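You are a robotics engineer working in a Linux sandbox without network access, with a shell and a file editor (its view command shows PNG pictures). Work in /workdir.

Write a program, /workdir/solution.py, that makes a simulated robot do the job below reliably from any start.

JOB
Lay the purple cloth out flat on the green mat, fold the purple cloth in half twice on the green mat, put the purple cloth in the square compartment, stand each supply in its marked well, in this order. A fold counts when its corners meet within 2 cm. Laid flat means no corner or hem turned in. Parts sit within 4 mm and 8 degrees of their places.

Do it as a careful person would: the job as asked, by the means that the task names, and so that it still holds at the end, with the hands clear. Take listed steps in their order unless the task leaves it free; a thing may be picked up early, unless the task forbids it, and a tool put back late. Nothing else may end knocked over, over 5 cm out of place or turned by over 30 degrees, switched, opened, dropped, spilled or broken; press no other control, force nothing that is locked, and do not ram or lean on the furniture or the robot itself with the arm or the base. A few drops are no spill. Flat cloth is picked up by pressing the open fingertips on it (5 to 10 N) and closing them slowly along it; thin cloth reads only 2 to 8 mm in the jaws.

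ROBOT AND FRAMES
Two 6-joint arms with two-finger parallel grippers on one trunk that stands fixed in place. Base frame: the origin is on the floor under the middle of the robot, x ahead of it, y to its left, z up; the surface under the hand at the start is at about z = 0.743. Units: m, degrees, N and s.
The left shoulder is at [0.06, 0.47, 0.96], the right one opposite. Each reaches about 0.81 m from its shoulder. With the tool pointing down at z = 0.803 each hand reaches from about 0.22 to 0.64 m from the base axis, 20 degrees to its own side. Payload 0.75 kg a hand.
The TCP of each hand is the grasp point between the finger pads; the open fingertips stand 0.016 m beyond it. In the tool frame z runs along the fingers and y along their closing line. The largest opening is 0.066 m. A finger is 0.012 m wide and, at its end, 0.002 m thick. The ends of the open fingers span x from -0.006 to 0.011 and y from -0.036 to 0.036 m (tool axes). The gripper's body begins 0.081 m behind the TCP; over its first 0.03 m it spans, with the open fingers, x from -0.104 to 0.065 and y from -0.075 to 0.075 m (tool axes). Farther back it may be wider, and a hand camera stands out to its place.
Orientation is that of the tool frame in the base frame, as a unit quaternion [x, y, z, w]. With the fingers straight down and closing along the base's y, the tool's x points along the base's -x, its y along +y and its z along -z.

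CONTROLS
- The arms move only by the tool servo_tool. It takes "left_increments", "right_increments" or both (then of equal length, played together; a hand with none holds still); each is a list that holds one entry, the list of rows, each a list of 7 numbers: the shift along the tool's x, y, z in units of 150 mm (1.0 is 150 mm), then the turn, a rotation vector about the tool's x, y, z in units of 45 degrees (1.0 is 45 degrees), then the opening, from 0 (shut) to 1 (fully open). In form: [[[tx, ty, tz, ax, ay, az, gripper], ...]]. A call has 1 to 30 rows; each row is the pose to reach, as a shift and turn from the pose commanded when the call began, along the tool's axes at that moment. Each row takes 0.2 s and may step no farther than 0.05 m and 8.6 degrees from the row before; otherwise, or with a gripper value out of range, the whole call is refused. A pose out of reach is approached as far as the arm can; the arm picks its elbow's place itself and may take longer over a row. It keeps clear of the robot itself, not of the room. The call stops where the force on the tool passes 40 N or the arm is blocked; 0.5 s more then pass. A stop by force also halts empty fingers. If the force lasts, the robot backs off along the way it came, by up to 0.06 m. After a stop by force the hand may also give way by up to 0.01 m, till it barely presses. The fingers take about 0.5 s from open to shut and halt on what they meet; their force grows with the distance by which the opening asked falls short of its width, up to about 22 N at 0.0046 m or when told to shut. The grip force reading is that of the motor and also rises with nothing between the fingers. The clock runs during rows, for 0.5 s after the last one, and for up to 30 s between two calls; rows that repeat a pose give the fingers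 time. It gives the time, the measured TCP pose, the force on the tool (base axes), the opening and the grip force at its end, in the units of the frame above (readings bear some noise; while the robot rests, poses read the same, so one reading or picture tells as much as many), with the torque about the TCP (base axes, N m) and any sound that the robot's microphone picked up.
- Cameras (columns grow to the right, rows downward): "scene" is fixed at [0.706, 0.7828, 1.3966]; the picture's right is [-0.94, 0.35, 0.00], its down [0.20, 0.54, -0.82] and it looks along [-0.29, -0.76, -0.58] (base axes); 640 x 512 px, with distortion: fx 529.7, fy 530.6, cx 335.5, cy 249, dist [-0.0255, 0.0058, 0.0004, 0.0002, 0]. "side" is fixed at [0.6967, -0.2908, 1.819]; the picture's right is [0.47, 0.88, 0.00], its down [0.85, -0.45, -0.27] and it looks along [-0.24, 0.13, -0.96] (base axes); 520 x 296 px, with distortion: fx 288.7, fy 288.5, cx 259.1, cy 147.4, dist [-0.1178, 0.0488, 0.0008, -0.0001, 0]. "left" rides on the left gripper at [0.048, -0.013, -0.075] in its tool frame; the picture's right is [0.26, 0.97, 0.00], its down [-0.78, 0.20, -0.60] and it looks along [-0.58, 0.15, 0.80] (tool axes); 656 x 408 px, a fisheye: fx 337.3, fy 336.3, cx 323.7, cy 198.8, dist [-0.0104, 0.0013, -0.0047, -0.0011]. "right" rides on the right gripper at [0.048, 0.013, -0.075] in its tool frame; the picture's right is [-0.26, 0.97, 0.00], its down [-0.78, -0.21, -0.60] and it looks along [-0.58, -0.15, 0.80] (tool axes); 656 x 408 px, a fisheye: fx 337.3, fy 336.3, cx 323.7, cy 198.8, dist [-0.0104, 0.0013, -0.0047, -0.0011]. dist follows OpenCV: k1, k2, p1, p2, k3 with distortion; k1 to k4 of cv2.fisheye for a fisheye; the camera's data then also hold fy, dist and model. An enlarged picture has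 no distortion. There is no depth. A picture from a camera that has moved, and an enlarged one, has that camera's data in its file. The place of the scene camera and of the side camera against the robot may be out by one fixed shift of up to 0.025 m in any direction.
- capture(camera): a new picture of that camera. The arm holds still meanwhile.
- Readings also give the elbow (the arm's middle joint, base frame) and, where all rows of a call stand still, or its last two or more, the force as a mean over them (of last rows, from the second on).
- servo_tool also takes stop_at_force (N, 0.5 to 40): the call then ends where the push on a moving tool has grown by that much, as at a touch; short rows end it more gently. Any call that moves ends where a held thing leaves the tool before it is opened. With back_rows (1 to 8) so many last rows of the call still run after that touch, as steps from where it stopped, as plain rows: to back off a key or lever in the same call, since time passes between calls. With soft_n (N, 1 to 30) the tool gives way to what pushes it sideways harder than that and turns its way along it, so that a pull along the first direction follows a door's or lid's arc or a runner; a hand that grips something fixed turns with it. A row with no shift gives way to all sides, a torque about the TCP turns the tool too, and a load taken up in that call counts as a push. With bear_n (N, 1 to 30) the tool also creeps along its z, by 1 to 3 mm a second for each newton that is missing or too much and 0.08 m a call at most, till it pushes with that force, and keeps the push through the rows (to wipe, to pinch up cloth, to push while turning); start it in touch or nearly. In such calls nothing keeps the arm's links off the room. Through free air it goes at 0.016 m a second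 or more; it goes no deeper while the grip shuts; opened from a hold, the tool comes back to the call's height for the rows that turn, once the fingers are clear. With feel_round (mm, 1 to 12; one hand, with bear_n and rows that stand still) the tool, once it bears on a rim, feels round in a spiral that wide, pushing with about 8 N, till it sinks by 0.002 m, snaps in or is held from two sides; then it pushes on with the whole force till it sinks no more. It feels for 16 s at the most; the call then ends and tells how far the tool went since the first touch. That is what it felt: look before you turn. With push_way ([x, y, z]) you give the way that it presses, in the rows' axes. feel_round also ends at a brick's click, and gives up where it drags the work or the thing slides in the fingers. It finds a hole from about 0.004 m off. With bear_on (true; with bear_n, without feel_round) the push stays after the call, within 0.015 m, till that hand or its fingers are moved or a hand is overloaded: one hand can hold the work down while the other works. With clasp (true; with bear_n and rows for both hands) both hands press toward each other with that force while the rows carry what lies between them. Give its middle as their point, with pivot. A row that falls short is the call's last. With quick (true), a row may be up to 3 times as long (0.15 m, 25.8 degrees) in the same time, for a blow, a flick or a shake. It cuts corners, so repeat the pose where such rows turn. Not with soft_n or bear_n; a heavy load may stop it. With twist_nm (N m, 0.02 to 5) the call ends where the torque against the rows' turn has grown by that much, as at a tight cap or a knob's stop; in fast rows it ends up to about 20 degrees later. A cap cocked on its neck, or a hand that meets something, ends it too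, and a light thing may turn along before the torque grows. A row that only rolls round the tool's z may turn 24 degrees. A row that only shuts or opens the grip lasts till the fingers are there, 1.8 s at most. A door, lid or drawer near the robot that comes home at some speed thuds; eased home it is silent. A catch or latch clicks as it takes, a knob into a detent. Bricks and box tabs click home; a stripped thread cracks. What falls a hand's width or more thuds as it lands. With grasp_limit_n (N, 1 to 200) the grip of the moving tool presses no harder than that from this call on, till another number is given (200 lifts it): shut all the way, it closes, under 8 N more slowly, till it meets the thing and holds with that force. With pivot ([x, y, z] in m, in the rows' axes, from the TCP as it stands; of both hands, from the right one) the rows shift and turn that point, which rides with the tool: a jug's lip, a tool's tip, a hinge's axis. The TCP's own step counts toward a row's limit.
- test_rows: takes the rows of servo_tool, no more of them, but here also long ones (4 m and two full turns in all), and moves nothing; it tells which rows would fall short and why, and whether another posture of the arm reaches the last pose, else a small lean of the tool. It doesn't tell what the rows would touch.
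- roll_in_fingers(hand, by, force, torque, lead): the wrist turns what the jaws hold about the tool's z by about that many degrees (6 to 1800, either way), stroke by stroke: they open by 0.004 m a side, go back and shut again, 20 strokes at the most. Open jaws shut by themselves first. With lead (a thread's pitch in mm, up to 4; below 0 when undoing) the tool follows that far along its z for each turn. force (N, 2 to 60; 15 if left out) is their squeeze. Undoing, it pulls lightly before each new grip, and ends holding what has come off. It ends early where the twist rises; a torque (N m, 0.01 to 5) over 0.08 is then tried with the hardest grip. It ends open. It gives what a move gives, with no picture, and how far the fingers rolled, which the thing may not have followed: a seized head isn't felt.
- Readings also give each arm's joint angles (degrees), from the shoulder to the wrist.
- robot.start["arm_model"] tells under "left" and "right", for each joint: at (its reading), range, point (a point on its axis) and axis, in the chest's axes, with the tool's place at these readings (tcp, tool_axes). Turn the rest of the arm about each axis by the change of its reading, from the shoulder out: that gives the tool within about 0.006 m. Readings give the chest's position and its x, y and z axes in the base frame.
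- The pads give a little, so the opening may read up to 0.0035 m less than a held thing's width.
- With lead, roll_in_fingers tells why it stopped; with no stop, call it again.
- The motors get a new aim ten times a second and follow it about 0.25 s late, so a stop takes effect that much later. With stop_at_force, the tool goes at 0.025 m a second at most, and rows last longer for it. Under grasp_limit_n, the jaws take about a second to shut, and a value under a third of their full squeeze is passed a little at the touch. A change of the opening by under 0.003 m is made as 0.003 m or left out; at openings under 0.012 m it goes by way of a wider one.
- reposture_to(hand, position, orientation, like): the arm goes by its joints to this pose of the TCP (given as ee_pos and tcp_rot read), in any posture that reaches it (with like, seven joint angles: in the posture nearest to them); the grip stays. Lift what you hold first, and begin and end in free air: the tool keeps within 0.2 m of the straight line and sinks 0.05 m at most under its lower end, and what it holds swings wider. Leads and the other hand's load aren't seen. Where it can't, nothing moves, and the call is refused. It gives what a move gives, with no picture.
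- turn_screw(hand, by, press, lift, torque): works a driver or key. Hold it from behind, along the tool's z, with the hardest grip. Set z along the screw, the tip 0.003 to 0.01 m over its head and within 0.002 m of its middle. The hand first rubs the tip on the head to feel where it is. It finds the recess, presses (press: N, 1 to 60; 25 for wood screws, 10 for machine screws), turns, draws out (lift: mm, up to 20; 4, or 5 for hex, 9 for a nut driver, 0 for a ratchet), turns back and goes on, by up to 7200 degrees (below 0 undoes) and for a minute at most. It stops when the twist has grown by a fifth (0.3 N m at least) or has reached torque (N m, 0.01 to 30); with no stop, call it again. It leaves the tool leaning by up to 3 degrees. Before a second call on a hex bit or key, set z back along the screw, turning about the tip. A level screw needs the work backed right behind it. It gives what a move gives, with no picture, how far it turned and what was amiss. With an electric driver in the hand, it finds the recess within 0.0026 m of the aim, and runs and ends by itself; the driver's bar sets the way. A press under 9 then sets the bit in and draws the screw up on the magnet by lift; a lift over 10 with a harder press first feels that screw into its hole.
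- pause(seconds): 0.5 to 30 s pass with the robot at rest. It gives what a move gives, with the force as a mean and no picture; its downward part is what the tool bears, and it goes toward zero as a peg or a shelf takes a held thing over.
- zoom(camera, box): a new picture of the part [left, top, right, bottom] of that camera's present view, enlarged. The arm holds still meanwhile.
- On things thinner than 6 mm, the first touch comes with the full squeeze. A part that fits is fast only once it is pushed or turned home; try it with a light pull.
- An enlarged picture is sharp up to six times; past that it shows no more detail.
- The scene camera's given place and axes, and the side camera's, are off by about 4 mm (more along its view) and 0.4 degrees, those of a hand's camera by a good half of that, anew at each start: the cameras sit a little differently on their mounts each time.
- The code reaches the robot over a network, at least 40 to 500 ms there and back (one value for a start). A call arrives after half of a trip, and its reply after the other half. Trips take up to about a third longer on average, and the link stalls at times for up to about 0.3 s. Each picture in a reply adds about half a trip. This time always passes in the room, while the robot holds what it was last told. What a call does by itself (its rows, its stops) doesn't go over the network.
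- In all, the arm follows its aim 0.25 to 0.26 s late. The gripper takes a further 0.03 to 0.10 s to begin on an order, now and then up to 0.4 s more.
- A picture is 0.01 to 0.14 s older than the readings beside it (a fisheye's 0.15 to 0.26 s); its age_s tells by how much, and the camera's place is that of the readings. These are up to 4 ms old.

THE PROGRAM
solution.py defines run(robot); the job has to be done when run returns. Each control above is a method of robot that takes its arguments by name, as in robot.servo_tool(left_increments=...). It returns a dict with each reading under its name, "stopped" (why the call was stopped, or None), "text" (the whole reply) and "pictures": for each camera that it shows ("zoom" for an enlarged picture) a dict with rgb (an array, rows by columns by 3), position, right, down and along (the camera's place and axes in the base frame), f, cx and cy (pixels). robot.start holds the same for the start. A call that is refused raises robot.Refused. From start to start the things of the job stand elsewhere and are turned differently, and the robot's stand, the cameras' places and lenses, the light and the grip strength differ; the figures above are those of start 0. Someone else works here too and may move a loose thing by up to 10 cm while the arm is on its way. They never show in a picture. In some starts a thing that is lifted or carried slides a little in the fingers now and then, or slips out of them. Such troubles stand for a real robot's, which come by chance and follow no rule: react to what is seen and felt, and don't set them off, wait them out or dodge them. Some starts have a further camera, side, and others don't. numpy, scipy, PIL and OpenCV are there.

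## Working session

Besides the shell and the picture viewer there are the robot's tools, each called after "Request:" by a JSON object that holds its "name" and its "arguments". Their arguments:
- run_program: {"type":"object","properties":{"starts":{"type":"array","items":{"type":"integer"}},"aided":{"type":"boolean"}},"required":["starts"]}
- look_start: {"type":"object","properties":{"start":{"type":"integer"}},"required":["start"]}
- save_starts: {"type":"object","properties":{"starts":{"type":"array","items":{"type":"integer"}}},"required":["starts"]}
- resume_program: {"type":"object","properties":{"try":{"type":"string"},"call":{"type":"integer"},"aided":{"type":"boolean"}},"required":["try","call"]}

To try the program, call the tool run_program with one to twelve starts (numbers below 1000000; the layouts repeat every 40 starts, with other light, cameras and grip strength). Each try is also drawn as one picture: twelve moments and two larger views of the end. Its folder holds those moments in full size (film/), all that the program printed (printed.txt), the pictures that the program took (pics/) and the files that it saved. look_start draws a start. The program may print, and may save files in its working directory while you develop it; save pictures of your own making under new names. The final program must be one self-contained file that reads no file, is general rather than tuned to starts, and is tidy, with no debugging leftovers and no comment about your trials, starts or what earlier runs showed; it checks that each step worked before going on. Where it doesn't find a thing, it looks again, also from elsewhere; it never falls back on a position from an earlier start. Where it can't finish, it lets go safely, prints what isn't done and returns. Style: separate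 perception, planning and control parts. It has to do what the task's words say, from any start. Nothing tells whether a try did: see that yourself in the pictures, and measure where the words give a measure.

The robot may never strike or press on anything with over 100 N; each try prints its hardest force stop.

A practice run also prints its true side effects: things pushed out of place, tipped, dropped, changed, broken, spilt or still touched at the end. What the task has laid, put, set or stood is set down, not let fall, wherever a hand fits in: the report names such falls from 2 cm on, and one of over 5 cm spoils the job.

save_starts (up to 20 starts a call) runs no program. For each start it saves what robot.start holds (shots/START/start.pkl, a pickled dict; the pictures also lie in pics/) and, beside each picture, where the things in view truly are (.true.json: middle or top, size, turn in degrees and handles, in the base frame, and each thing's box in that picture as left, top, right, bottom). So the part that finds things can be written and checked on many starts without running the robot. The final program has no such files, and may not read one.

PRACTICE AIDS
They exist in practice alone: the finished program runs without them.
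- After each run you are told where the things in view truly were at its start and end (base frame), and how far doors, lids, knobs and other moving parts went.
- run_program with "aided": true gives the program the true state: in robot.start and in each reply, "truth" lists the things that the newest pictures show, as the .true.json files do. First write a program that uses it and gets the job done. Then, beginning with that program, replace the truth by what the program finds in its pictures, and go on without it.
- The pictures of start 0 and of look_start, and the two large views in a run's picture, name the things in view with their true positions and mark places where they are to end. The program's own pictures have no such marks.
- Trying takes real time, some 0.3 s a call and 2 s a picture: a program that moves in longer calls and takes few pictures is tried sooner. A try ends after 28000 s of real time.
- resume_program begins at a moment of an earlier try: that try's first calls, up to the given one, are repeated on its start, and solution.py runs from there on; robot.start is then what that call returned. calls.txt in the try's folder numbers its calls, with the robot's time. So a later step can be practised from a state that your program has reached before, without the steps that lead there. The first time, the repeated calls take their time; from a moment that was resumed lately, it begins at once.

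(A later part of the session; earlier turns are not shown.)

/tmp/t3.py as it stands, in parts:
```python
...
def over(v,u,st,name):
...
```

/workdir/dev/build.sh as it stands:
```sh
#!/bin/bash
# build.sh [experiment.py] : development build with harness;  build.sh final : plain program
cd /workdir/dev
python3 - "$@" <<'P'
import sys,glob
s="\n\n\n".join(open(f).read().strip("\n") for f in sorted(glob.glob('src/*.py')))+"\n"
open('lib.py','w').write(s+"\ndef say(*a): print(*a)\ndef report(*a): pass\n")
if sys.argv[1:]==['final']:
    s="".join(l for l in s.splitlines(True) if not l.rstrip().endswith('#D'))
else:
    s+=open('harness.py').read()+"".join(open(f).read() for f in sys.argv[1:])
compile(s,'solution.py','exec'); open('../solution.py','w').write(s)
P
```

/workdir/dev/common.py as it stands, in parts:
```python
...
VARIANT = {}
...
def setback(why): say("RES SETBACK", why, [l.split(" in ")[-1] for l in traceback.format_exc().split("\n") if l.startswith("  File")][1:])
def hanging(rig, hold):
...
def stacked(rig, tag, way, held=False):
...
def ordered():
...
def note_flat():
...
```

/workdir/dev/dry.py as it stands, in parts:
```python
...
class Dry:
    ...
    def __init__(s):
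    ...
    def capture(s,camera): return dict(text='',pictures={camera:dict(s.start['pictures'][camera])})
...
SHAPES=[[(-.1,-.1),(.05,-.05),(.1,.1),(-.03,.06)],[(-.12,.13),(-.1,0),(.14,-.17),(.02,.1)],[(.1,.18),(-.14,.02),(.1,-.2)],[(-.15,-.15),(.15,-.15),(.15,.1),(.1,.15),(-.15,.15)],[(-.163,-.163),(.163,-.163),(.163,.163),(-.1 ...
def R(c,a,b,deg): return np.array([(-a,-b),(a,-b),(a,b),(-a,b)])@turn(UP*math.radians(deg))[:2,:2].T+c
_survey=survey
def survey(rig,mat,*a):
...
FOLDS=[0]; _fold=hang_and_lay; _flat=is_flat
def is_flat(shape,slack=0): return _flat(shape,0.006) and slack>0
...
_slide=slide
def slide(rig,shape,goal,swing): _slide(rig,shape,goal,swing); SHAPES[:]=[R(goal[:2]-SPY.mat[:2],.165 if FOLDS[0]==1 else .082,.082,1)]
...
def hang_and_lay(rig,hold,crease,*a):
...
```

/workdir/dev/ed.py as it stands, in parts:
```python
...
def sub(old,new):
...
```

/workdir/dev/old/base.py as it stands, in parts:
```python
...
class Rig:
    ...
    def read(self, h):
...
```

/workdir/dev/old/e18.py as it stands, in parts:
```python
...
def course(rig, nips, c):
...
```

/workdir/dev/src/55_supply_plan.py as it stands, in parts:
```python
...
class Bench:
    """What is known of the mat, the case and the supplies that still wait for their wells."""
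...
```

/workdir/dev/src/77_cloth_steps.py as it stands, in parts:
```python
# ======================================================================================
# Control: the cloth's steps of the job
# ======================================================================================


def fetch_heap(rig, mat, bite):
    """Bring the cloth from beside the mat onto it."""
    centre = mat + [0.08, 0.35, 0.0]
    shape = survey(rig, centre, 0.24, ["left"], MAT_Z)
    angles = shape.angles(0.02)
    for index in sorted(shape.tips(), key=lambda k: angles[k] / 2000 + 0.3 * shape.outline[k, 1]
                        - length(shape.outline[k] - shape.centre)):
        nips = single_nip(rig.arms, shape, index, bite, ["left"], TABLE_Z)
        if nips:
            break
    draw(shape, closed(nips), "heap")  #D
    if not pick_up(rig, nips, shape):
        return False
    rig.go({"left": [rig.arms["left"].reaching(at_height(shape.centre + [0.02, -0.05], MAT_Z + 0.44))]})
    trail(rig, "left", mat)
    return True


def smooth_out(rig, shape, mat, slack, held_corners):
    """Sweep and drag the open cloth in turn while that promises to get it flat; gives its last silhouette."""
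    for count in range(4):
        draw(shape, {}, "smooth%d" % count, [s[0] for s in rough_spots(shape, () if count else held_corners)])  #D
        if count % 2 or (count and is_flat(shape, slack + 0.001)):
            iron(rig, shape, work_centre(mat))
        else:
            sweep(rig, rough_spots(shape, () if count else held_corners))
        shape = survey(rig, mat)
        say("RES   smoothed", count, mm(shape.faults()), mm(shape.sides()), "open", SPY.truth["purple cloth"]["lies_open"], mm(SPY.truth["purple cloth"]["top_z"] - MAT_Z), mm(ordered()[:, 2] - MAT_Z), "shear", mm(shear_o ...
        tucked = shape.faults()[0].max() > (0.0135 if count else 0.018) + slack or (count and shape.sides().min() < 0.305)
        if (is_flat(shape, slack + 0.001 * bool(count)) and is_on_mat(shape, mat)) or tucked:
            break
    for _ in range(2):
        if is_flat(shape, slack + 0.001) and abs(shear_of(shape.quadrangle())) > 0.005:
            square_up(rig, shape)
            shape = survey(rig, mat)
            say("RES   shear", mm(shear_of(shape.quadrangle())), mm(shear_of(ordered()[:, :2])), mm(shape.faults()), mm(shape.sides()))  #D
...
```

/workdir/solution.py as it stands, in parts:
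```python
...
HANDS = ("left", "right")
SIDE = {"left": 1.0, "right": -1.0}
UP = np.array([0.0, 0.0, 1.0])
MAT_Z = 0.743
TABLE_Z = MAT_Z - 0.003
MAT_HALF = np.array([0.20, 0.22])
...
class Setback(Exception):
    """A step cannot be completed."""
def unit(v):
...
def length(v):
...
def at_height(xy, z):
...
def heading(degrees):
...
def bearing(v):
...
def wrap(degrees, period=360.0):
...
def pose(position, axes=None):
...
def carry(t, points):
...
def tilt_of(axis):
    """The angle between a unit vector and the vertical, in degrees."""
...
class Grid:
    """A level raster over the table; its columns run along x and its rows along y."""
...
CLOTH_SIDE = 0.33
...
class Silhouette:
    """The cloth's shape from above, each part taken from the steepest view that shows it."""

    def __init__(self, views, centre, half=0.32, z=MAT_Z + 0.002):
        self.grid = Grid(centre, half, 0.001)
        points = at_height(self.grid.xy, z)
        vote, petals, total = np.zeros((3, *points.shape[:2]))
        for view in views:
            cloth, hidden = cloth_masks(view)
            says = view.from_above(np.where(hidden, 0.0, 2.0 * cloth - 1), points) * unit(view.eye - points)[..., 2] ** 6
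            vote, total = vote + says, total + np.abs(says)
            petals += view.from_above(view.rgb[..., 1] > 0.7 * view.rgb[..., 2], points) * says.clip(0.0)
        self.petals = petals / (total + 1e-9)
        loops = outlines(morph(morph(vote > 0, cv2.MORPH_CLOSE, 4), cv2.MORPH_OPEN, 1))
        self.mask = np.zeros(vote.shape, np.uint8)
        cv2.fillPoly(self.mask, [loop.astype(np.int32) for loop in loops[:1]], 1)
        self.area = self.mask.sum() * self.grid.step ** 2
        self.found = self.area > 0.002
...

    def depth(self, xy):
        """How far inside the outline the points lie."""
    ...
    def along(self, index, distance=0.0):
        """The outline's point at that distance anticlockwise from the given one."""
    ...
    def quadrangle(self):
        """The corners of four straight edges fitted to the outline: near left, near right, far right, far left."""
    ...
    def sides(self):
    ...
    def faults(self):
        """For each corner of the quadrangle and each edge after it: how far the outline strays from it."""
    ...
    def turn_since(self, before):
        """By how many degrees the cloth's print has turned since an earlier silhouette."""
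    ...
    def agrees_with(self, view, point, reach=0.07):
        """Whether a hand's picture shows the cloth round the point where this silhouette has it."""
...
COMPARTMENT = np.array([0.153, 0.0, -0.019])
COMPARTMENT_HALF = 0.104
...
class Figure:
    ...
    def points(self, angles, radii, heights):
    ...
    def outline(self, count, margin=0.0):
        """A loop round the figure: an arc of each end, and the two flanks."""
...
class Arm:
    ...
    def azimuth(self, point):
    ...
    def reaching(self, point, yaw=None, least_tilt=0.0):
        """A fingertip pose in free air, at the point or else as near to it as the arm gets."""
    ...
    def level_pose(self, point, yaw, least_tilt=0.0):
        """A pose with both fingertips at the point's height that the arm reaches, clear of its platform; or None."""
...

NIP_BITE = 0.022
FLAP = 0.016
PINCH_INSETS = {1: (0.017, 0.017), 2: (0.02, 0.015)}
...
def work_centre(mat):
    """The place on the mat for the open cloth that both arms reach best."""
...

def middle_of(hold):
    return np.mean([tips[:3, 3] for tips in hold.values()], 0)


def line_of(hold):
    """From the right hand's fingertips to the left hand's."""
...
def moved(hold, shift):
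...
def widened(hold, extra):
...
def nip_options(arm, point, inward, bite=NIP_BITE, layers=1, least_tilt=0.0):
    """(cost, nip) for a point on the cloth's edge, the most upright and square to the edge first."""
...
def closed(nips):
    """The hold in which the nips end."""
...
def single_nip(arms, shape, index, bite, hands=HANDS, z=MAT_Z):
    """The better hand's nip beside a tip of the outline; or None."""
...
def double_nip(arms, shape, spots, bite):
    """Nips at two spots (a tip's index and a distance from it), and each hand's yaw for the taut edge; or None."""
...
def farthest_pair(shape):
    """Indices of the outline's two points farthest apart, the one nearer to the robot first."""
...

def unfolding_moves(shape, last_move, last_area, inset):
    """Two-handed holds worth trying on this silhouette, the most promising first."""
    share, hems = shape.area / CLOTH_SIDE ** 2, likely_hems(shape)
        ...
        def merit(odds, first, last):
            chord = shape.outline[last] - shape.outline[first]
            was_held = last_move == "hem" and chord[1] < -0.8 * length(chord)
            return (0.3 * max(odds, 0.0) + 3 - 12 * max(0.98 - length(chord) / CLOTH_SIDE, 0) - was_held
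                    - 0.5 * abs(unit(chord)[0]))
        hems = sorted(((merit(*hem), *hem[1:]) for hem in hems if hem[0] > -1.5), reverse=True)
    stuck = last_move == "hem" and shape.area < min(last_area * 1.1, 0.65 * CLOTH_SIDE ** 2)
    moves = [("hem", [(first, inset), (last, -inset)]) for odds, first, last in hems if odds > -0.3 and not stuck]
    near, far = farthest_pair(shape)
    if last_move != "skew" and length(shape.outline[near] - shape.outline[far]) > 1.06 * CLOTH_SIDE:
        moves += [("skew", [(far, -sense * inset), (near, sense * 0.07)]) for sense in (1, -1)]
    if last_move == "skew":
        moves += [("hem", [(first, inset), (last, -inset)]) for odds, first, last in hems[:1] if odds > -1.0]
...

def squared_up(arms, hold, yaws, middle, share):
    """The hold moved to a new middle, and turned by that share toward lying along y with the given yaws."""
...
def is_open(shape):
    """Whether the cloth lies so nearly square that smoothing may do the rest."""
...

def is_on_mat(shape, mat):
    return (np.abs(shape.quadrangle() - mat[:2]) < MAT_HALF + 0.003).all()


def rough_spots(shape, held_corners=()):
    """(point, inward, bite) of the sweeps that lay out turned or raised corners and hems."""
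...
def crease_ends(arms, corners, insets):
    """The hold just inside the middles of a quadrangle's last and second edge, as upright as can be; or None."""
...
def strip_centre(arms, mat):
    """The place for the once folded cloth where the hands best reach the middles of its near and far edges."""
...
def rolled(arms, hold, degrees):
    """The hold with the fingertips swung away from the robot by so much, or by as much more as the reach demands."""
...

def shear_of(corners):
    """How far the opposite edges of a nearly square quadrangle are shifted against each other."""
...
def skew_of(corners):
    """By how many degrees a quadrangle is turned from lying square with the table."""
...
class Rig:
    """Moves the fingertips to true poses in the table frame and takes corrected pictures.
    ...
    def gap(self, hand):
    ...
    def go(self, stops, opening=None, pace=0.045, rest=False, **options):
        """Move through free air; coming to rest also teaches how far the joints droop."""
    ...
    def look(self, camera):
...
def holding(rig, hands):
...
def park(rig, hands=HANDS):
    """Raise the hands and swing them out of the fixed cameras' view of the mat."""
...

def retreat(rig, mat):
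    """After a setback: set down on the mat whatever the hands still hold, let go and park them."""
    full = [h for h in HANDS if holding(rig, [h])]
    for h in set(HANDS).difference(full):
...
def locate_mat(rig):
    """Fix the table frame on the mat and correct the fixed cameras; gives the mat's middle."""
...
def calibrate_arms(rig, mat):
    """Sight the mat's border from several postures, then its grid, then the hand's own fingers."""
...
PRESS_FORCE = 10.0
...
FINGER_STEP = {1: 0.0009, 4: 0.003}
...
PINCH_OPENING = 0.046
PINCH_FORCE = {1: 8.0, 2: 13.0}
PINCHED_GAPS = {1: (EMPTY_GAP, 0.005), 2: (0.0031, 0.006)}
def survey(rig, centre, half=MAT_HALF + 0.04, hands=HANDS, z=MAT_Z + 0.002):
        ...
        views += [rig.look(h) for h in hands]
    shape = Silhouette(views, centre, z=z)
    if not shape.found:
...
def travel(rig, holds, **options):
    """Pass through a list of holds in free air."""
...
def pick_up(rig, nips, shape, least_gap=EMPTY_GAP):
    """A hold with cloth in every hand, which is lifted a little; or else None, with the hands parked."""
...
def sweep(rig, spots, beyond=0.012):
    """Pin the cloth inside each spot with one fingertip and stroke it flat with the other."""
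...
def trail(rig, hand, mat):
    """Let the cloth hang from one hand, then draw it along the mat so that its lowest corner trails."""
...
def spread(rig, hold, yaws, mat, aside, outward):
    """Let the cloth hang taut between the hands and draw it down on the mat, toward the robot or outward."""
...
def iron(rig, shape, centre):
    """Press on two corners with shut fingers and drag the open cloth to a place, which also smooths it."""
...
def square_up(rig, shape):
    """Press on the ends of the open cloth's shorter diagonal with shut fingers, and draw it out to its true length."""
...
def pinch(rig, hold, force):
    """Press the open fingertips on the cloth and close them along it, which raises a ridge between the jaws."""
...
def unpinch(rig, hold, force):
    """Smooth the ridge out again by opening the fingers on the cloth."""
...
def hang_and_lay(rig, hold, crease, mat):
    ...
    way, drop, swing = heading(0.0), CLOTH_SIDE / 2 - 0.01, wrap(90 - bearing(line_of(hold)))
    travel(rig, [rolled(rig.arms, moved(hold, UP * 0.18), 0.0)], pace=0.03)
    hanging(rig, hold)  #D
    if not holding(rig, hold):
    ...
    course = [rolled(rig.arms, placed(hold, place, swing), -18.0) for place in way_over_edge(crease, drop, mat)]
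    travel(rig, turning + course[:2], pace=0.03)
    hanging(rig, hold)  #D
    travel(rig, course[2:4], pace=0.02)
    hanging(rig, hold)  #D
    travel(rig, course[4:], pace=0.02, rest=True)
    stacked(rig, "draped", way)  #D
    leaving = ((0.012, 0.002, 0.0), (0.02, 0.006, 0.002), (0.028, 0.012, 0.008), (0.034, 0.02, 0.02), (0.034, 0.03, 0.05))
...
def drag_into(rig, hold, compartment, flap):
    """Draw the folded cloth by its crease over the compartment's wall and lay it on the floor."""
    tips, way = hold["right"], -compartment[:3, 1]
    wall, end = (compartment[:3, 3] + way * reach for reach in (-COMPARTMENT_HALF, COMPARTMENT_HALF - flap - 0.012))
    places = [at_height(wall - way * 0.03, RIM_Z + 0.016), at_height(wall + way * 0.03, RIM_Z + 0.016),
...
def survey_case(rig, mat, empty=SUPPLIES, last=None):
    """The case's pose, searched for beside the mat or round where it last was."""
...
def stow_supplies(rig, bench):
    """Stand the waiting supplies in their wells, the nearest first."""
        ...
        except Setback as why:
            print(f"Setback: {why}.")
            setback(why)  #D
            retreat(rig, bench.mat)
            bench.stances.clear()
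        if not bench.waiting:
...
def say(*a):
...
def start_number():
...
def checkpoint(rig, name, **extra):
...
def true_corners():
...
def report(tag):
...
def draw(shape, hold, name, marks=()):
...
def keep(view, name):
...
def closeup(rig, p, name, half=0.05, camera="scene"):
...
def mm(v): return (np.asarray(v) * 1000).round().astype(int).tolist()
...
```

```bash
cd /workdir/dev; sed -n 19,30p src/55_supply_plan.py; cat > /tmp/x.py <<'E'
from ed import *
sub('''def unfolding_moves(shape, last_move, last_area, inset):
    """Two-handed holds worth trying on this silhouette, the most promising first."""''',
'''def unfolding_moves(shape, last, inset):
    """Two-handed holds worth trying on this silhouette after the last move, the most promising first."""''')
sub('''            was_held = last_move == "hem" and chord[1] < -0.8 * length(chord)
            return (0.3 * max(odds, 0.0) + 3 - 12 * max(0.98 - length(chord) / CLOTH_SIDE, 0) - was_held''',
'''            was_held = last.kind == "hem" and unit(chord)[1] * (1 if last.outward else -1) > 0.8
            return (0.3 * max(odds, 0.0) + 3 - 12 * max(0.98 - length(chord) / CLOTH_SIDE, 0) - was_held''')
sub('stuck = last_move == "hem" and shape.area < min(last_area * 1.1','stuck = last.kind == "hem" and shape.area < min(last.area * 1.1')
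sub('if last_move != "skew" and','if last.kind != "skew" and')
sub('if last_move == "skew":','if last.kind == "skew":')
sub('''NIP_BITE = 0.022
''','''# A move to unfold the cloth: its kind ("trail" by one tip, "hem" by two corners, or "skew" by a corner and an edge),
# the area that the cloth covered before, and whether it is drawn down away from the robot.
Move = collections.namedtuple("Move", "kind area outward")

NIP_BITE = 0.022
''')
sub('''def middle_of(hold):''','''def is_on_mat(points, mat, margin=0.003):
    return (np.abs(points[..., :2] - mat[:2]) < MAT_HALF + margin).all()


def middle_of(hold):''')
sub('''def is_on_mat(shape, mat):
    return (np.abs(shape.quadrangle() - mat[:2]) < MAT_HALF + 0.003).all()
''','''def is_folded(shape, layers, slack):
    """Whether the outline is that of so many layers whose corners meet; layers that are askew enlarge it."""
    wanted = CLOTH_SIDE / np.array([2, 2, layers / 2, layers / 2])
    excess = np.sort(shape.sides()) - wanted
    return excess.min() > -0.008 - slack and excess.max() < 0.017 + slack and np.max(shape.faults()) < 0.016 + slack
''')
sub('''def squared_up(arms, hold, yaws, middle, share):''','''def unfolding_plans(arms, shape, last, bite):
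    """(kind, nips, yaws, sideways shift of the hold over the cloth) of the moves within reach, the best first."""
    for kind, spots in unfolding_moves(shape, last, bite - 0.004):
        found = double_nip(arms, shape, spots, bite)
        if found:
            overhang = abs(max(spots, key=lambda spot: shape.along(*spot)[1])[1])
            yield kind, *found, 0.0 if kind == "hem" else -0.012 - 0.4 * overhang
    for index in farthest_pair(shape):
        nips = single_nip(arms, shape, index, bite)
        if nips:
            yield "trail", nips, None, 0.0


def squared_up(arms, hold, yaws, middle, share):''')
sub('''def shear_of(corners):''','''def hauling_hold(arms, shape, bench):
    """A hold for pinching the cloth wherever it lies: deep inside its outline and on even ground."""
    places = shape.grid.xy[::5, ::5].reshape(-1, 2)
    for place in places[np.argsort(-shape.depth(places))[:(shape.depth(places) > 0.02).sum()]]:
        hand, ground = HANDS[int(place[1] < bench.mat[1])], bench.ground(Grid(place, 0.045, 0.005).xy)
        tips = arms[hand].level_pose(at_height(place, ground.max()), arms[hand].azimuth(place)) if np.ptp(ground) < 0.004 else None
        if tips is not None:
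            return {hand: tips}
    raise Setback("the cloth is out of reach")


def shear_of(corners):''')
sub('COMPARTMENT_HALF - flap - 0.012))','COMPARTMENT_HALF - flap - 0.007))')
open('src/77_cloth_steps.py','w').write('''# ======================================================================================
# Control: the cloth's steps of the job
# ======================================================================================


def lift_heap(rig, shape, bite):
    """Nip the heap beside the mat at a far-reaching tip with the left hand; gives the hold or None."""
    shape = survey(rig, at_height(shape.centre, MAT_Z), 0.22, ["left"], MAT_Z)
    angles = shape.angles(0.02)
    tips = sorted(shape.tips(), key=lambda k: angles[k] / 2000 + 0.3 * shape.outline[k, 1] - length(shape.outline[k] - shape.centre))
    nips = next(filter(None, (single_nip(rig.arms, shape, k, bite, ["left"], TABLE_Z) for k in tips)), None)
    draw(shape, closed(nips or {}), "heap")  #D
    return pick_up(rig, nips, shape)


def lift_anywhere(rig, shape, bench):
    """Pinch the cloth up inside its outline; gives the hold or None."""
    hold = hauling_hold(rig.arms, shape, bench)
    draw(shape, hold, "haul")  #D
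    travel(rig, [moved(hold, UP * 0.11), moved(hold, UP * 0.04)], opening=PINCH_OPENING, rest=True)
    pinch(rig, hold, PRESS_FORCE)
    travel(rig, [moved(hold, UP * 0.06)], pace=0.02)
    say("RES hauled", [rig.gap(h) for h in hold])  #D
    if holding(rig, hold):
        return hold
    park(rig)
    return None


def bring_to_mat(rig, bench):
    """Find the cloth and, unless it lies on the mat, fetch it there."""
    for count in range(9):
        shape = survey(rig, bench.mat + [0.05, 0.0, 0.0], np.array([0.30, 0.56]))
        if is_on_mat(shape.centre, bench.mat, -0.03):
            return
        if shape.centre[1] > bench.mat[1] + MAT_HALF[1] and count % 4 < 3:
            hold = lift_heap(rig, shape, NIP_BITE + 0.008 * (count % 4))
        else:
            hold = lift_anywhere(rig, shape, bench)
        for hand in hold or ():
            rig.go({hand: [rig.arms[hand].reaching(at_height(shape.centre + [0.02, -0.05 * SIDE[hand]], MAT_Z + 0.44))]})
            trail(rig, hand, bench.mat)
    raise Setback("the cloth could not be brought onto the mat")


def smooth_out(rig, shape, mat, slack, held_corners):
    """Sweep and drag the open cloth in turn while that promises to get it flat; gives its last silhouette."""
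    for count in range(4):
        draw(shape, {}, "smooth%d" % count, [s[0] for s in rough_spots(shape, () if count else held_corners)])  #D
        if count % 2 or (count and is_flat(shape, slack + 0.001)):
            iron(rig, shape, work_centre(mat))
        else:
            sweep(rig, rough_spots(shape, () if count else held_corners))
        shape = survey(rig, mat)
        say("RES   smoothed", count, mm(shape.faults()), mm(shape.sides()), "open", SPY.truth["purple cloth"]["lies_open"], mm(SPY.truth["purple cloth"]["top_z"] - MAT_Z), mm(ordered()[:, 2] - MAT_Z), "shear", mm(shear_of(shape.quadrangle())), mm(shear_of(ordered()[:, :2])))  #D
        tucked = shape.faults()[0].max() > (0.0135 if count else 0.018) + slack or (count and shape.sides().min() < 0.305)
        if (is_flat(shape, slack + 0.001 * bool(count)) and is_on_mat(shape.quadrangle(), mat)) or tucked:
            break
    for _ in range(2):
        if is_flat(shape, slack + 0.001) and abs(shear_of(shape.quadrangle())) > 0.005:
            square_up(rig, shape)
            shape = survey(rig, mat)
            say("RES   shear", mm(shear_of(shape.quadrangle())), mm(shear_of(ordered()[:, :2])), mm(shape.faults()), mm(shape.sides()))  #D
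    return shape


def unfold(rig, shape, bench, last, misses):
    """Pick the cloth up and lay it out anew, in another way after each two misses; gives the move made, or None."""
    plans = (plan for plan in unfolding_plans(rig.arms, shape, last, NIP_BITE + 0.008 * (misses % 2))
             if all(is_on_mat(nip.tips[:3, 3], bench.mat) for nip in plan[1].values()))
    kind, nips, yaws, aside = next(itertools.islice(plans, misses // 2, None), ("trail", None, None, 0.0))
    draw(shape, closed(nips or {}), kind)  #D
    hold = pick_up(rig, nips, shape) if nips else lift_anywhere(rig, shape, bench)
    if not hold:
        return None
    move = Move(kind, shape.area, kind == "hem" and shape.area > 0.8 * CLOTH_SIDE ** 2)
    if yaws:
        spread(rig, hold, yaws, bench.mat, aside, move.outward)
    else:
        trail(rig, *hold, bench.mat)
    return move


def lay_flat(rig, bench):
    """Unfold and smooth the cloth on the mat until it is seen to lie flat; gives its silhouette."""
    last, misses, mat = Move("trail", 0.0, False), 0, bench.mat
    bring_to_mat(rig, bench)
    for count in range(24):
        shape, slack = survey(rig, mat), 0.0005 * max(count - 8, 0)
        report("RES %d after %s%s: area %.2f" % (count, last.kind, "+" * int(last.outward), shape.area / CLOTH_SIDE ** 2))  #D
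        try:
            if is_open(shape) and not misses:
                shape = smooth_out(rig, shape, mat, slack, (2, 3) if last.outward else (0, 1))
                if is_flat(shape, slack + 0.001) and is_on_mat(shape.quadrangle(), mat, 0.006):
                    draw(shape, {}, "flat"); note_flat(); checkpoint(rig, "flat")  #D
                    return shape
            move = unfold(rig, shape, bench, last, misses)
            last, misses = (move, 0) if move else (last, misses + 1)
        except Setback as why:
            recover(rig, mat, why)
            misses += 2
    raise Setback("the cloth could not be laid flat")


def fold_in_half(rig, shape, mat, centre, layers):
    """Fold the open cloth across, or the folded one along the table's x, and lay it round `centre`; gives its silhouette."""
    least, most = PINCHED_GAPS[layers]
    for attempt in range(4):
        hold = crease_ends(rig.arms, np.roll(shape.quadrangle(), 1 - layers, 0), PINCH_INSETS[layers])
        if hold is None:
            break
        say("RES tilts", [round(tilt_of(t[:3, 2])) for t in hold.values()], mm(middle_of(hold)))  #D
        travel(rig, [moved(hold, UP * 0.09), moved(hold, UP * 0.03)], opening=PINCH_OPENING, rest=True)
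        if all(shape.agrees_with(rig.look(h), tips[:3, 3]) for h, tips in hold.items()):
            force = PINCH_FORCE[layers] + 2 * attempt
            pinch(rig, hold, force)
            gathered(rig, hold, force, layers)  #D
            if all(least < rig.gap(h) < most for h in hold):
                hang_and_lay(rig, widened(hold, 0.003), centre + [CLOTH_SIDE / 4 - FLAP, 0.0, 0.004 + 0.003 * layers], mat)
                return survey(rig, mat)
            unpinch(rig, hold, force)
            stacked(rig, "unpinched", heading(0.0))  #D
        else:
            park(rig)
        shape = survey(rig, mat)
    raise Setback("the cloth could not be pinched up for folding")


def fold_twice(rig, shape, mat, slack):
    """Fold the flat cloth to a quarter with its last crease facing away from the robot; gives its silhouette."""
    for layers, centre in ((1, strip_centre(rig.arms, mat)), (2, np.array([max(0.35, mat[0] - 0.10), mat[1] - 0.09, MAT_Z]))):
        shape = fold_in_half(rig, shape, mat, centre, layers)
        draw(shape, {}, "F%d" % layers); checkpoint(rig, "F%d" % layers); say("RES fold%d" % layers, mm(shape.sides()), mm(shape.faults())); stacked(rig, "released", heading(0.0)); closeup(rig, at_height(shape.centre, MAT_Z), "Fs", 0.16 / layers)  #D
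        if not is_folded(shape, 2 * layers, slack):
            raise Setback("the corners of a fold do not meet")
    return shape


def line_up(rig, shape, folded, mat, compartment):
    """Slide the folded cloth in front of the compartment, with its last crease facing it; gives its silhouette."""
    goal = np.clip(carry(compartment, [0.0, 0.255, 0.0])[:2], mat[:2] - MAT_HALF + 0.1, mat[:2] + MAT_HALF - 0.1)
    facing = bearing(-compartment[:3, 1])
    for _ in range(6):
        swing = wrap(facing - skew_of(folded.quadrangle()) - shape.turn_since(folded))
        swing += wrap(facing - skew_of(shape.quadrangle()) - swing, 90.0)
        say("RES left over", round(swing), mm(shape.centre - goal[:2]), mm(shape.sides())); draw(shape, {}, "slid")  #D
        if abs(swing) < 4 and (np.abs(shape.centre - goal) < [0.01, 0.025]).all():
            return shape
        slide(rig, shape, goal, np.clip(swing, -110.0, 110.0))
        shape = survey(rig, mat)
    raise Setback("the folded cloth could not be turned to the compartment")


def stow_cloth(rig, folded, bench, slack):
    """Draw the folded cloth into the compartment by its last crease, and see that it lies there folded."""
    shape = folded
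    for _ in range(5):
        bench.case = survey_case(rig, bench.mat)
        compartment = bench.case @ pose(COMPARTMENT)
        shape = line_up(rig, shape, folded, bench.mat, compartment)
        stacked(rig, "slid", heading(-90.0)); next_variant(_)  #D
        near, far = at_height(shape.quadrangle()[1:3], MAT_Z)
        options = nip_options(rig.arms["right"], (near + far) / 2, np.cross(UP, unit(far - near)), VARIANT["bite"], layers=4)
        hold = pick_up(rig, options and {"right": options[0][1]}, shape, VARIANT["least"])
        VARIANT.pop("lead")  #D
        if hold:
            drag_into(rig, hold, compartment, VARIANT["bite"] - 0.004)
            shape = survey(rig, compartment[:3, 3], 0.16, ["right"], compartment[2, 3] + 0.004)
            overhang = np.abs(carry(np.linalg.inv(compartment), at_height(shape.outline, MAT_Z))[:, :2]).max() - COMPARTMENT_HALF
            draw(shape, {}, "box"); stacked(rig, "boxed", heading(-90.0)); checkpoint(rig, "box"); closeup(rig, compartment[:3, 3], "boxs", 0.08); say("RES box", mm(overhang), mm(shape.sides()), mm(shape.faults()))  #D
            if overhang > 0.003 or not is_folded(shape, 4, slack + 0.004):
                raise Setback("the cloth does not lie folded in the compartment")
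            return
        sweep(rig, [((near + far) / 2 + UP * 0.003, np.cross(UP, unit(far - near)), VARIANT["bite"] + 0.02)], beyond=-0.008)
        shape = survey(rig, bench.mat)
    raise Setback("the folded cloth could not be picked up")


def put_cloth_away(rig, bench):
    """Lay the cloth flat, fold it and stow it; whatever goes wrong is mended by starting over."""
    for attempt in range(8):
        slack = 0.002 * max(attempt - 2, 0)
        try:
            folded = fold_twice(rig, lay_flat(rig, bench), bench.mat, slack)
            return stow_cloth(rig, folded, bench, slack)
        except Setback as why:
            recover(rig, bench.mat, why)
    raise Setback("the cloth is not folded and in its compartment")
''')
sub('''            print(f"Setback: {why}.")
            setback(why)  #D
            retreat(rig, bench.mat)
''','''            recover(rig, bench.mat, why)
''')
sub('''def retreat(rig, mat):
    """After a setback: set down on the mat whatever the hands still hold, let go and park them."""
''','''def recover(rig, mat, why):
    """After a setback: set down on the mat whatever the hands still hold, let go and park them."""
    print(f"Setback: {why}.")
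    setback(why)  #D
''')
sub('''    shape = Silhouette(views, centre, z=z)''','''    shape = Silhouette(views, centre, np.maximum(half, 0.32), z)''')
sub('''def __init__(self, views, centre, half=0.32, z=MAT_Z + 0.002):''','''def __init__(self, views, centre, half, z):''')
sub('''    travel(rig, [rolled(rig.arms, moved(hold, UP * 0.18), 0.0)], pace=0.03)
''','''    travel(rig, [rolled(rig.arms, moved(hold, UP * height), 0.0) for height in (0.015, 0.03, 0.05, 0.18)], pace=0.03)
''')
sub('''    travel(rig, turning + course[:2], pace=0.03)
    hanging(rig, hold)  #D
    travel(rig, course[2:4], pace=0.02)
    hanging(rig, hold)  #D
    travel(rig, course[4:], pace=0.02, rest=True)
''','''    travel(rig, turning + course[:2], pace=0.03)
    hanging(rig, hold)  #D
    travel(rig, course[2:], pace=0.02, rest=True)
''')
E
python3 - < /tmp/x.py; grep -n "retreat" src/*; cat > e29.py <<'E'
DEADLINE = 1900
def gathered(rig, hold, tag, layers):
    if layers > 1:
        for h in hold: keep(rig.look(h), "pinch" + h)
    rig.robot.capture(camera="scene")
    line = unit(line_of(hold)); cs = (true_corners()[VARIANT["order"]] - middle_of(hold)) @ np.array([np.cross(line, UP), line, UP]).T
    say("RES pinch", layers, tag, [round(rig.gap(h) * 1000, 1) for h in hold], mm(cs[:, :2]))
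def next_variant(k):
    bite, lead, step = [(0.03, 0.008, 0.003), (0.046, 0.008, 0.003), (0.046, -0.003, 0.0005)][(start_number() + k) % 3]
    VARIANT.update(bite=bite, lead=lead, least=0.0025 if k >= 1 else 0.1); FINGER_STEP[4] = step; say("RES variant", mm(bite), mm(lead))
def experiment(robot):
    n = start_number(); PINCH_FORCE[2] = (10.0, 15.0)[n % 2]
    rig = Rig(robot)
    if n % 6 == 1: rig.fixed = ["scene"]
    park(rig); SPY.mat = mat = locate_mat(rig); calibrate_arms(rig, mat); park(rig); checkpoint(rig, "cal"); say("RES cams", rig.fixed)
    bench = Bench(mat, survey_case(rig, mat))
    put_cloth_away(rig, bench)
    if n % 6 == 1: stow_supplies(rig, bench); say("RES END", [s.name for s in bench.waiting])
    else: put_cloth_away(rig, bench)
E
./build.sh common.py e29.py; python3 -m pyflakes ../solution.py 2>/dev/null | head; cat dry.py | head -60
```

```text
    def ground(self, places):
        """The height of what lies under each place."""
        local = carry(np.linalg.inv(self.case), at_height(places, RIM_Z))[..., :2]
        areas = ((local - COMPARTMENT[:2], COMPARTMENT_HALF), (local - [0.11, 0.0], [0.155, 0.111]),
                 (places[..., :2] - self.mat[:2], MAT_HALF))
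        return np.select([(np.abs(offsets) < half).all(-1) for offsets, half in areas],
                         [RIM_Z + COMPARTMENT[2] + 0.006, RIM_Z, MAT_Z], TABLE_Z)

    def places_for(self, supply, centre, half):
        """The places on a part of the table where the supply may still be."""
        places = Grid(centre, half, 0.0045).xy.reshape(-1, 2)
        for taken in self.disproved[supply] + list(self.stances.values()):
import sys,os,pickle,json,numpy as np
from scipy.spatial.transform import Rotation as Rot
n=int(sys.argv[1]); src=open('/workdir/solution.py').read()
class Dry:
    class Refused(Exception): pass
    def __init__(s):
        s.start=pickle.load(open(f'/workdir/shots/{n%20}/start.pkl','rb')); s.start['truth']=json.load(open(f'/workdir/shots/{n%20}/pics/000_scene.true.json'))['things']; s.s=dict(s.start,text='')
    def servo_tool(s,**kw):
        s.s=dict(s.s)
        for h in('left','right'):
            if h+'_increments' in kw:
                r=np.array(kw[h+'_increments'][0]); assert len(r)<=30 and np.isfinite(r).all(); q=3 if kw.get('quick') else 1
                p=np.vstack([np.zeros(7),r]); assert np.linalg.norm(np.diff(p[:,:3],axis=0),axis=1).max()*.15<=.05*q
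                R=Rot.from_rotvec(p[:,3:6]*45,degrees=True); assert np.degrees((R[:-1].inv()*R[1:]).magnitude()).max()<=8.6*q
                R0=Rot.from_quat(s.s[h+'_tcp_rot']); P=s.s[h+'_ee_pos']+R0.apply(p[:,:3]*.15); Z=(R0*R).apply([0,0,1])
                d=np.linalg.norm(P-.2*Z-[.06,.47 if h=='left' else -.47,.96],axis=1).max()
                if d>0.6: print('OVERREACH',h,round(d,3),'t',s.s['time'],P[-1].round(2))
                s.s[h+'_ee_pos']=list(P[-1]); s.s[h+'_tcp_rot']=list((R0*R[-1]).as_quat()); s.s[h+'_opening']=max(r[-1,6]*.066,.002); k=len(r)
        s.s['time']+=k*.2+.6; return s.s
    def reposture_to(s,hand,position,orientation,like): s.s=dict(s.s); s.s[hand+'_ee_pos']=position; s.s[hand+'_tcp_rot']=orientation; return s.s
    def pause(s,seconds): s.s=dict(s.s,time=s.s['time']+seconds); return s.s
    def capture(s,camera): return dict(text='',pictures={camera:dict(s.start['pictures'][camera])})
    def zoom(s,camera,box): return dict(text='',pictures={'zoom':dict(s.start['pictures'][camera])})
FAKE='''
SHAPES=[[(-.1,-.1),(.05,-.05),(.1,.1),(-.03,.06)],[(-.12,.13),(-.1,0),(.14,-.17),(.02,.1)],[(.1,.18),(-.14,.02),(.1,-.2)],[(-.15,-.15),(.15,-.15),(.15,.1),(.1,.15),(-.15,.15)],[(-.163,-.163),(.163,-.163),(.163,.163),(-.163,.163)]]
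def R(c,a,b,deg): return np.array([(-a,-b),(a,-b),(a,b),(-a,b)])@turn(UP*math.radians(deg))[:2,:2].T+c
_survey=survey
def survey(rig,mat,*a):
    if a and a[0]>0.2: return _survey(rig,mat,*a)
    v=rig.look("side"); p=np.array(SHAPES.pop(0) if len(SHAPES)>1 else SHAPES[0])+(work_centre(mat)-mat)[:2]*(FOLDS[0]==0); v.rgb=np.zeros_like(v.rgb)+MAT_COLOUR.astype(np.float32)
    cv2.fillPoly(v.rgb,[v.project(at_height(p+mat[:2],MAT_Z)).round().astype(np.int32)],(75,40,110)); SPY.robot.start['truth'][:]=[dict(t,own_corners=at_height(p[[0,1,-2,-1]]+SPY.truth['green mat']['top'][:2],MAT_Z+.05),lies_open=1) if t['name']=='purple cloth' else t for t in SPY.robot.start['truth']]; rig.pause(); return Silhouette([v],mat)
FOLDS=[0]; _fold=hang_and_lay; _flat=is_flat
def is_flat(shape,slack=0): return _flat(shape,0.006) and slack>0
Silhouette.agrees_with=lambda *a:True
_slide=slide
def slide(rig,shape,goal,swing): _slide(rig,shape,goal,swing); SHAPES[:]=[R(goal[:2]-SPY.mat[:2],.165 if FOLDS[0]==1 else .082,.082,1)]
def check_grip(*a): pass
def find_supply(sights,s,*a): find_supply.scores=0; return Stance(true_centre(s) if TN[s] in SPY.truth else np.array([.4,.3,.76]),UP)
def sight_supply(rig,hand,supply,near,mat): return near
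_fw=fit_wells; _se=is_seated; _fs=fit_supply
def fit_wells(v,c,*a): _fw(v,c,*a); return c,1.0
def is_seated(*a): _se(*a); return np.random.rand()>0.6
def fit_supply(v,s,st,*a,**k): _fs(v,s,st,*a,**k); return st,0.9
def hang_and_lay(rig,hold,crease,*a):
    r=_fold(rig,hold,crease,*a); FOLDS[0]+=1; c=(crease-SPY.mat)[:2]-[0.066,0]
    SHAPES[:]=[R(c,.082,.165 if FOLDS[0]==1 else .082,-2)]; return r
for _n in "gathered is_folded is_stowed".split():
    if _n in globals(): globals()[_n]=(lambda f: lambda *a,**k: [f(*a,**k),True][1])(globals()[_n])
'''
os.system(f'rm -rf /tmp/dry_start{n}'); os.makedirs(f'/tmp/dry_start{n}'); os.chdir(f'/tmp/dry_start{n}')
g={'__name__':'sol'}; exec(compile(src,'/workdir/solution.py','exec'),g); g['calibrate_arms']=lambda *a:None; exec(FAKE,g); g['run'](Dry()); os.system('tail -n %s log.txt | cut -c1-200'%(sys.argv[2] if len(sys.argv)>2 else 6))
```

```bash
cd /workdir/dev; python3 - <<'E'
s=open('dry.py').read()
s=s.replace("max(r[-1,6]*.066,.002)","max(r[-1,6]*.066,.0035)")
s=s.replace("    if a and a[0]>0.2: return _survey(rig,mat,*a)\n","    if a and np.max(a[0])>0.2 and WIDE: WIDE.pop(); return _survey(rig,mat,*a)\n    if a and np.max(a[0])>0.2: mat=SPY.mat\n    if a and np.max(a[0])<0.2: SHAPES[:]=[R(0,.084,.084,1)]; FOLDS[0]=9\n")
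s=s.replace("_survey=survey","_survey=survey; WIDE=[0]*7; TURN=[0]; Silhouette.turn_since=lambda *a:TURN[0]")
s=s.replace("return Silhouette([v],mat)","return Silhouette([v],mat,0.32,MAT_Z)")
s=s.replace("_slide(rig,shape,goal,swing);","_slide(rig,shape,goal,swing); TURN[0]+=swing;")
open('dry.py','w').write(s)
E
sed -i 's/    else: put_cloth_away(rig, bench)/    elif "dry" not in os.getcwd(): put_cloth_away(rig, bench)/' e29.py; ./build.sh common.py e29.py; (timeout 400 python3 dry.py 2 0 > /tmp/o2 2>&1 & timeout 400 python3 dry.py 0 0 > /tmp/o0 2>&1; wait); tail -n 8 /tmp/o2 /tmp/o0; grep -E "RES|Error|File" /tmp/dry_start2/log.txt | cut -c1-120 | grep -vE "smoothed|hanging|taut|draped|released" | tail -42; tail -n 3 /tmp/dry_start0/log.txt | cut -c1-200
```

```text
==> /tmp/o2 <==
AttributeError: 'numpy.int64' object has no attribute 'kind'

==> /tmp/o0 <==
AttributeError: 'numpy.int64' object has no attribute 'kind'
[#5 4s r0] RES cams ['scene', 'side']
[#7 4s r0] RES case 1.0 [-2, 1, 0.0]
[#25 21s r1] RES nipped [('l', 3.5, 22, 0)]
[#47 53s r2] RES nipped [('l', 3.5, 30, 0)]
[#69 86s r3] RES nipped [('l', 3.5, 38, 0)]
[#88 117s r3] RES hauled [0.0035]
[#97 134s r3] RES 0 after trail: area 0.30 open 1 corners(mm, mat) [[-94, 150, 50], [-74, 20, 50], [166, -150, 50], [46,
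[#112 152s r4] RES nipped [('l', 3.5, 22, 0), ('r', 3.5, 22, 10)]
[#121 168s r4] RES 1 after skew: area 0.43 open 1 corners(mm, mat) [[126, 200, 50], [-114, 40, 50], [-114, 40, 50], [126
[#135 184s r4] RES nipped [('l', 3.5, 22, 6), ('r', 3.5, 22, 0)]
[#148 204s r5] RES 2 after hem: area 0.84 open 1 corners(mm, mat) [[-124, -130, 50], [176, -130, 50], [126, 170, 50], [-
  File "/workdir/solution.py", line 2504, in run
  File "/workdir/solution.py", line 2590, in experiment
  File "/workdir/solution.py", line 2173, in put_cloth_away
  File "/workdir/solution.py", line 2086, in lay_flat
  File "/workdir/solution.py", line 2060, in unfold
  File "/workdir/solution.py", line 2058, in <genexpr>
  File "/workdir/solution.py", line 1121, in unfolding_plans
  File "/workdir/solution.py", line 1108, in unfolding_moves
  File "/workdir/solution.py", line 1108, in <genexpr>
  File "/workdir/solution.py", line 1105, in merit
AttributeError: 'numpy.int64' object has no attribute 'kind'
AttributeError: 'numpy.int64' object has no attribute 'kind'

[#149 206s r4] END
```

```bash
cd /workdir/dev; python3 - <<'E'
import re
f='src/50_cloth_plan.py'; s=open(f).read()
s=s.replace('unfolding_moves(shape, last,','unfolding_moves(shape, previous,').replace('unfolding_plans(arms, shape, last,','unfolding_plans(arms, shape, previous,')
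s=re.sub(r'\blast\.(kind|area|outward)',r'previous.\1',s).replace('after the last move','after the previous move')
open(f,'w').write(s)
E
./build.sh common.py e29.py; (timeout 400 python3 dry.py 2 0 > /tmp/o2 2>&1 & timeout 400 python3 dry.py 0 0 > /tmp/o0 2>&1; wait); tail -n 8 /tmp/o2 /tmp/o0; grep -E "RES|Error|File" /tmp/dry_start2/log.txt | cut -c1-120 | grep -vE "smoothed|hanging|taut|draped|released" | tail -22; tail -n 3 /tmp/dry_start0/log.txt | cut -c1-200
```

```text
==> /tmp/o2 <==

==> /tmp/o0 <==
[#176 242s r7] RES 3 after hem+: area 1.00 open 1 corners(mm, mat) [[-137, -143, 50], [189, -143, 50], [189, 183, 50], [
[#201 274s r9] RES tilts [0, 0] [447, -30, 743]
[#215 289s r9] RES pinch 1 8.0 [3.5, 3.5] [[-164, -163], [162, -165], [164, 161], [-162, 163]]
[#225 305s r9] RES fold1 [331, 167, 334, 167] [[1, 1, 2, 1], [2, 2, 2, 2]]
[#227 305s r9] RES tilts [24, 2] [393, -62, 743]
[#243 320s r9] RES pinch 2 10.0 [3.5, 3.5] [[-164, 85], [-165, -79], [165, -81], [166, 83]]
[#253 339s r10] RES fold2 [167, 165, 166, 164] [[2, 1, 1, 2], [2, 2, 2, 2]]
[#257 339s r10] RES case 1.0 [-2, 1, 0.0]
[#257 339s r10] RES left over -88 [-95, 9] [167, 165, 166, 164]
[#268 355s r10] RES slid -88 [ 0. -0. -0.] [-2, -4, -38] -0.7
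[#271 359s r10] RES left over -1 [0, -1] [164, 169, 167, 165]
[#272 359s r10] RES slid [[3, -164, 50, 50], [3, -164, 50, 50]]
[#272 359s r10] RES variant 46 -3
[#285 374s r10] RES nipped [('r', 3.5, 46, 0)]
[#303 395s r11] RES case 1.0 [-2, 1, 0.0]
[#303 395s r11] RES left over -1 [0, -1] [164, 169, 167, 165]
[#304 395s r11] RES slid [[3, -164, 50, 50], [3, -164, 50, 50]]
[#304 395s r11] RES variant 30 8
[#317 410s r11] RES nipped [('r', 3.5, 30, 0)]
[#319 415s r11] RES dragged [[3, -164, 50, 50], [3, -164, 50, 50]]
[#335 430s r11] RES boxed [[3, -168, 50, 50], [3, -168, 50, 50]]
[#336 430s r11] RES box -15 [173, 172, 173, 167] [[1, 1, 1, 1], [2, 2, 2, 2]]
[#336 433s r12] CHECKPOINT box
[#337 433s r12] RES box -17 [170, 168, 171, 170] [[2, 1, 1, 1], [2, 2, 2, 2]]
[#337 433s r12] END
```

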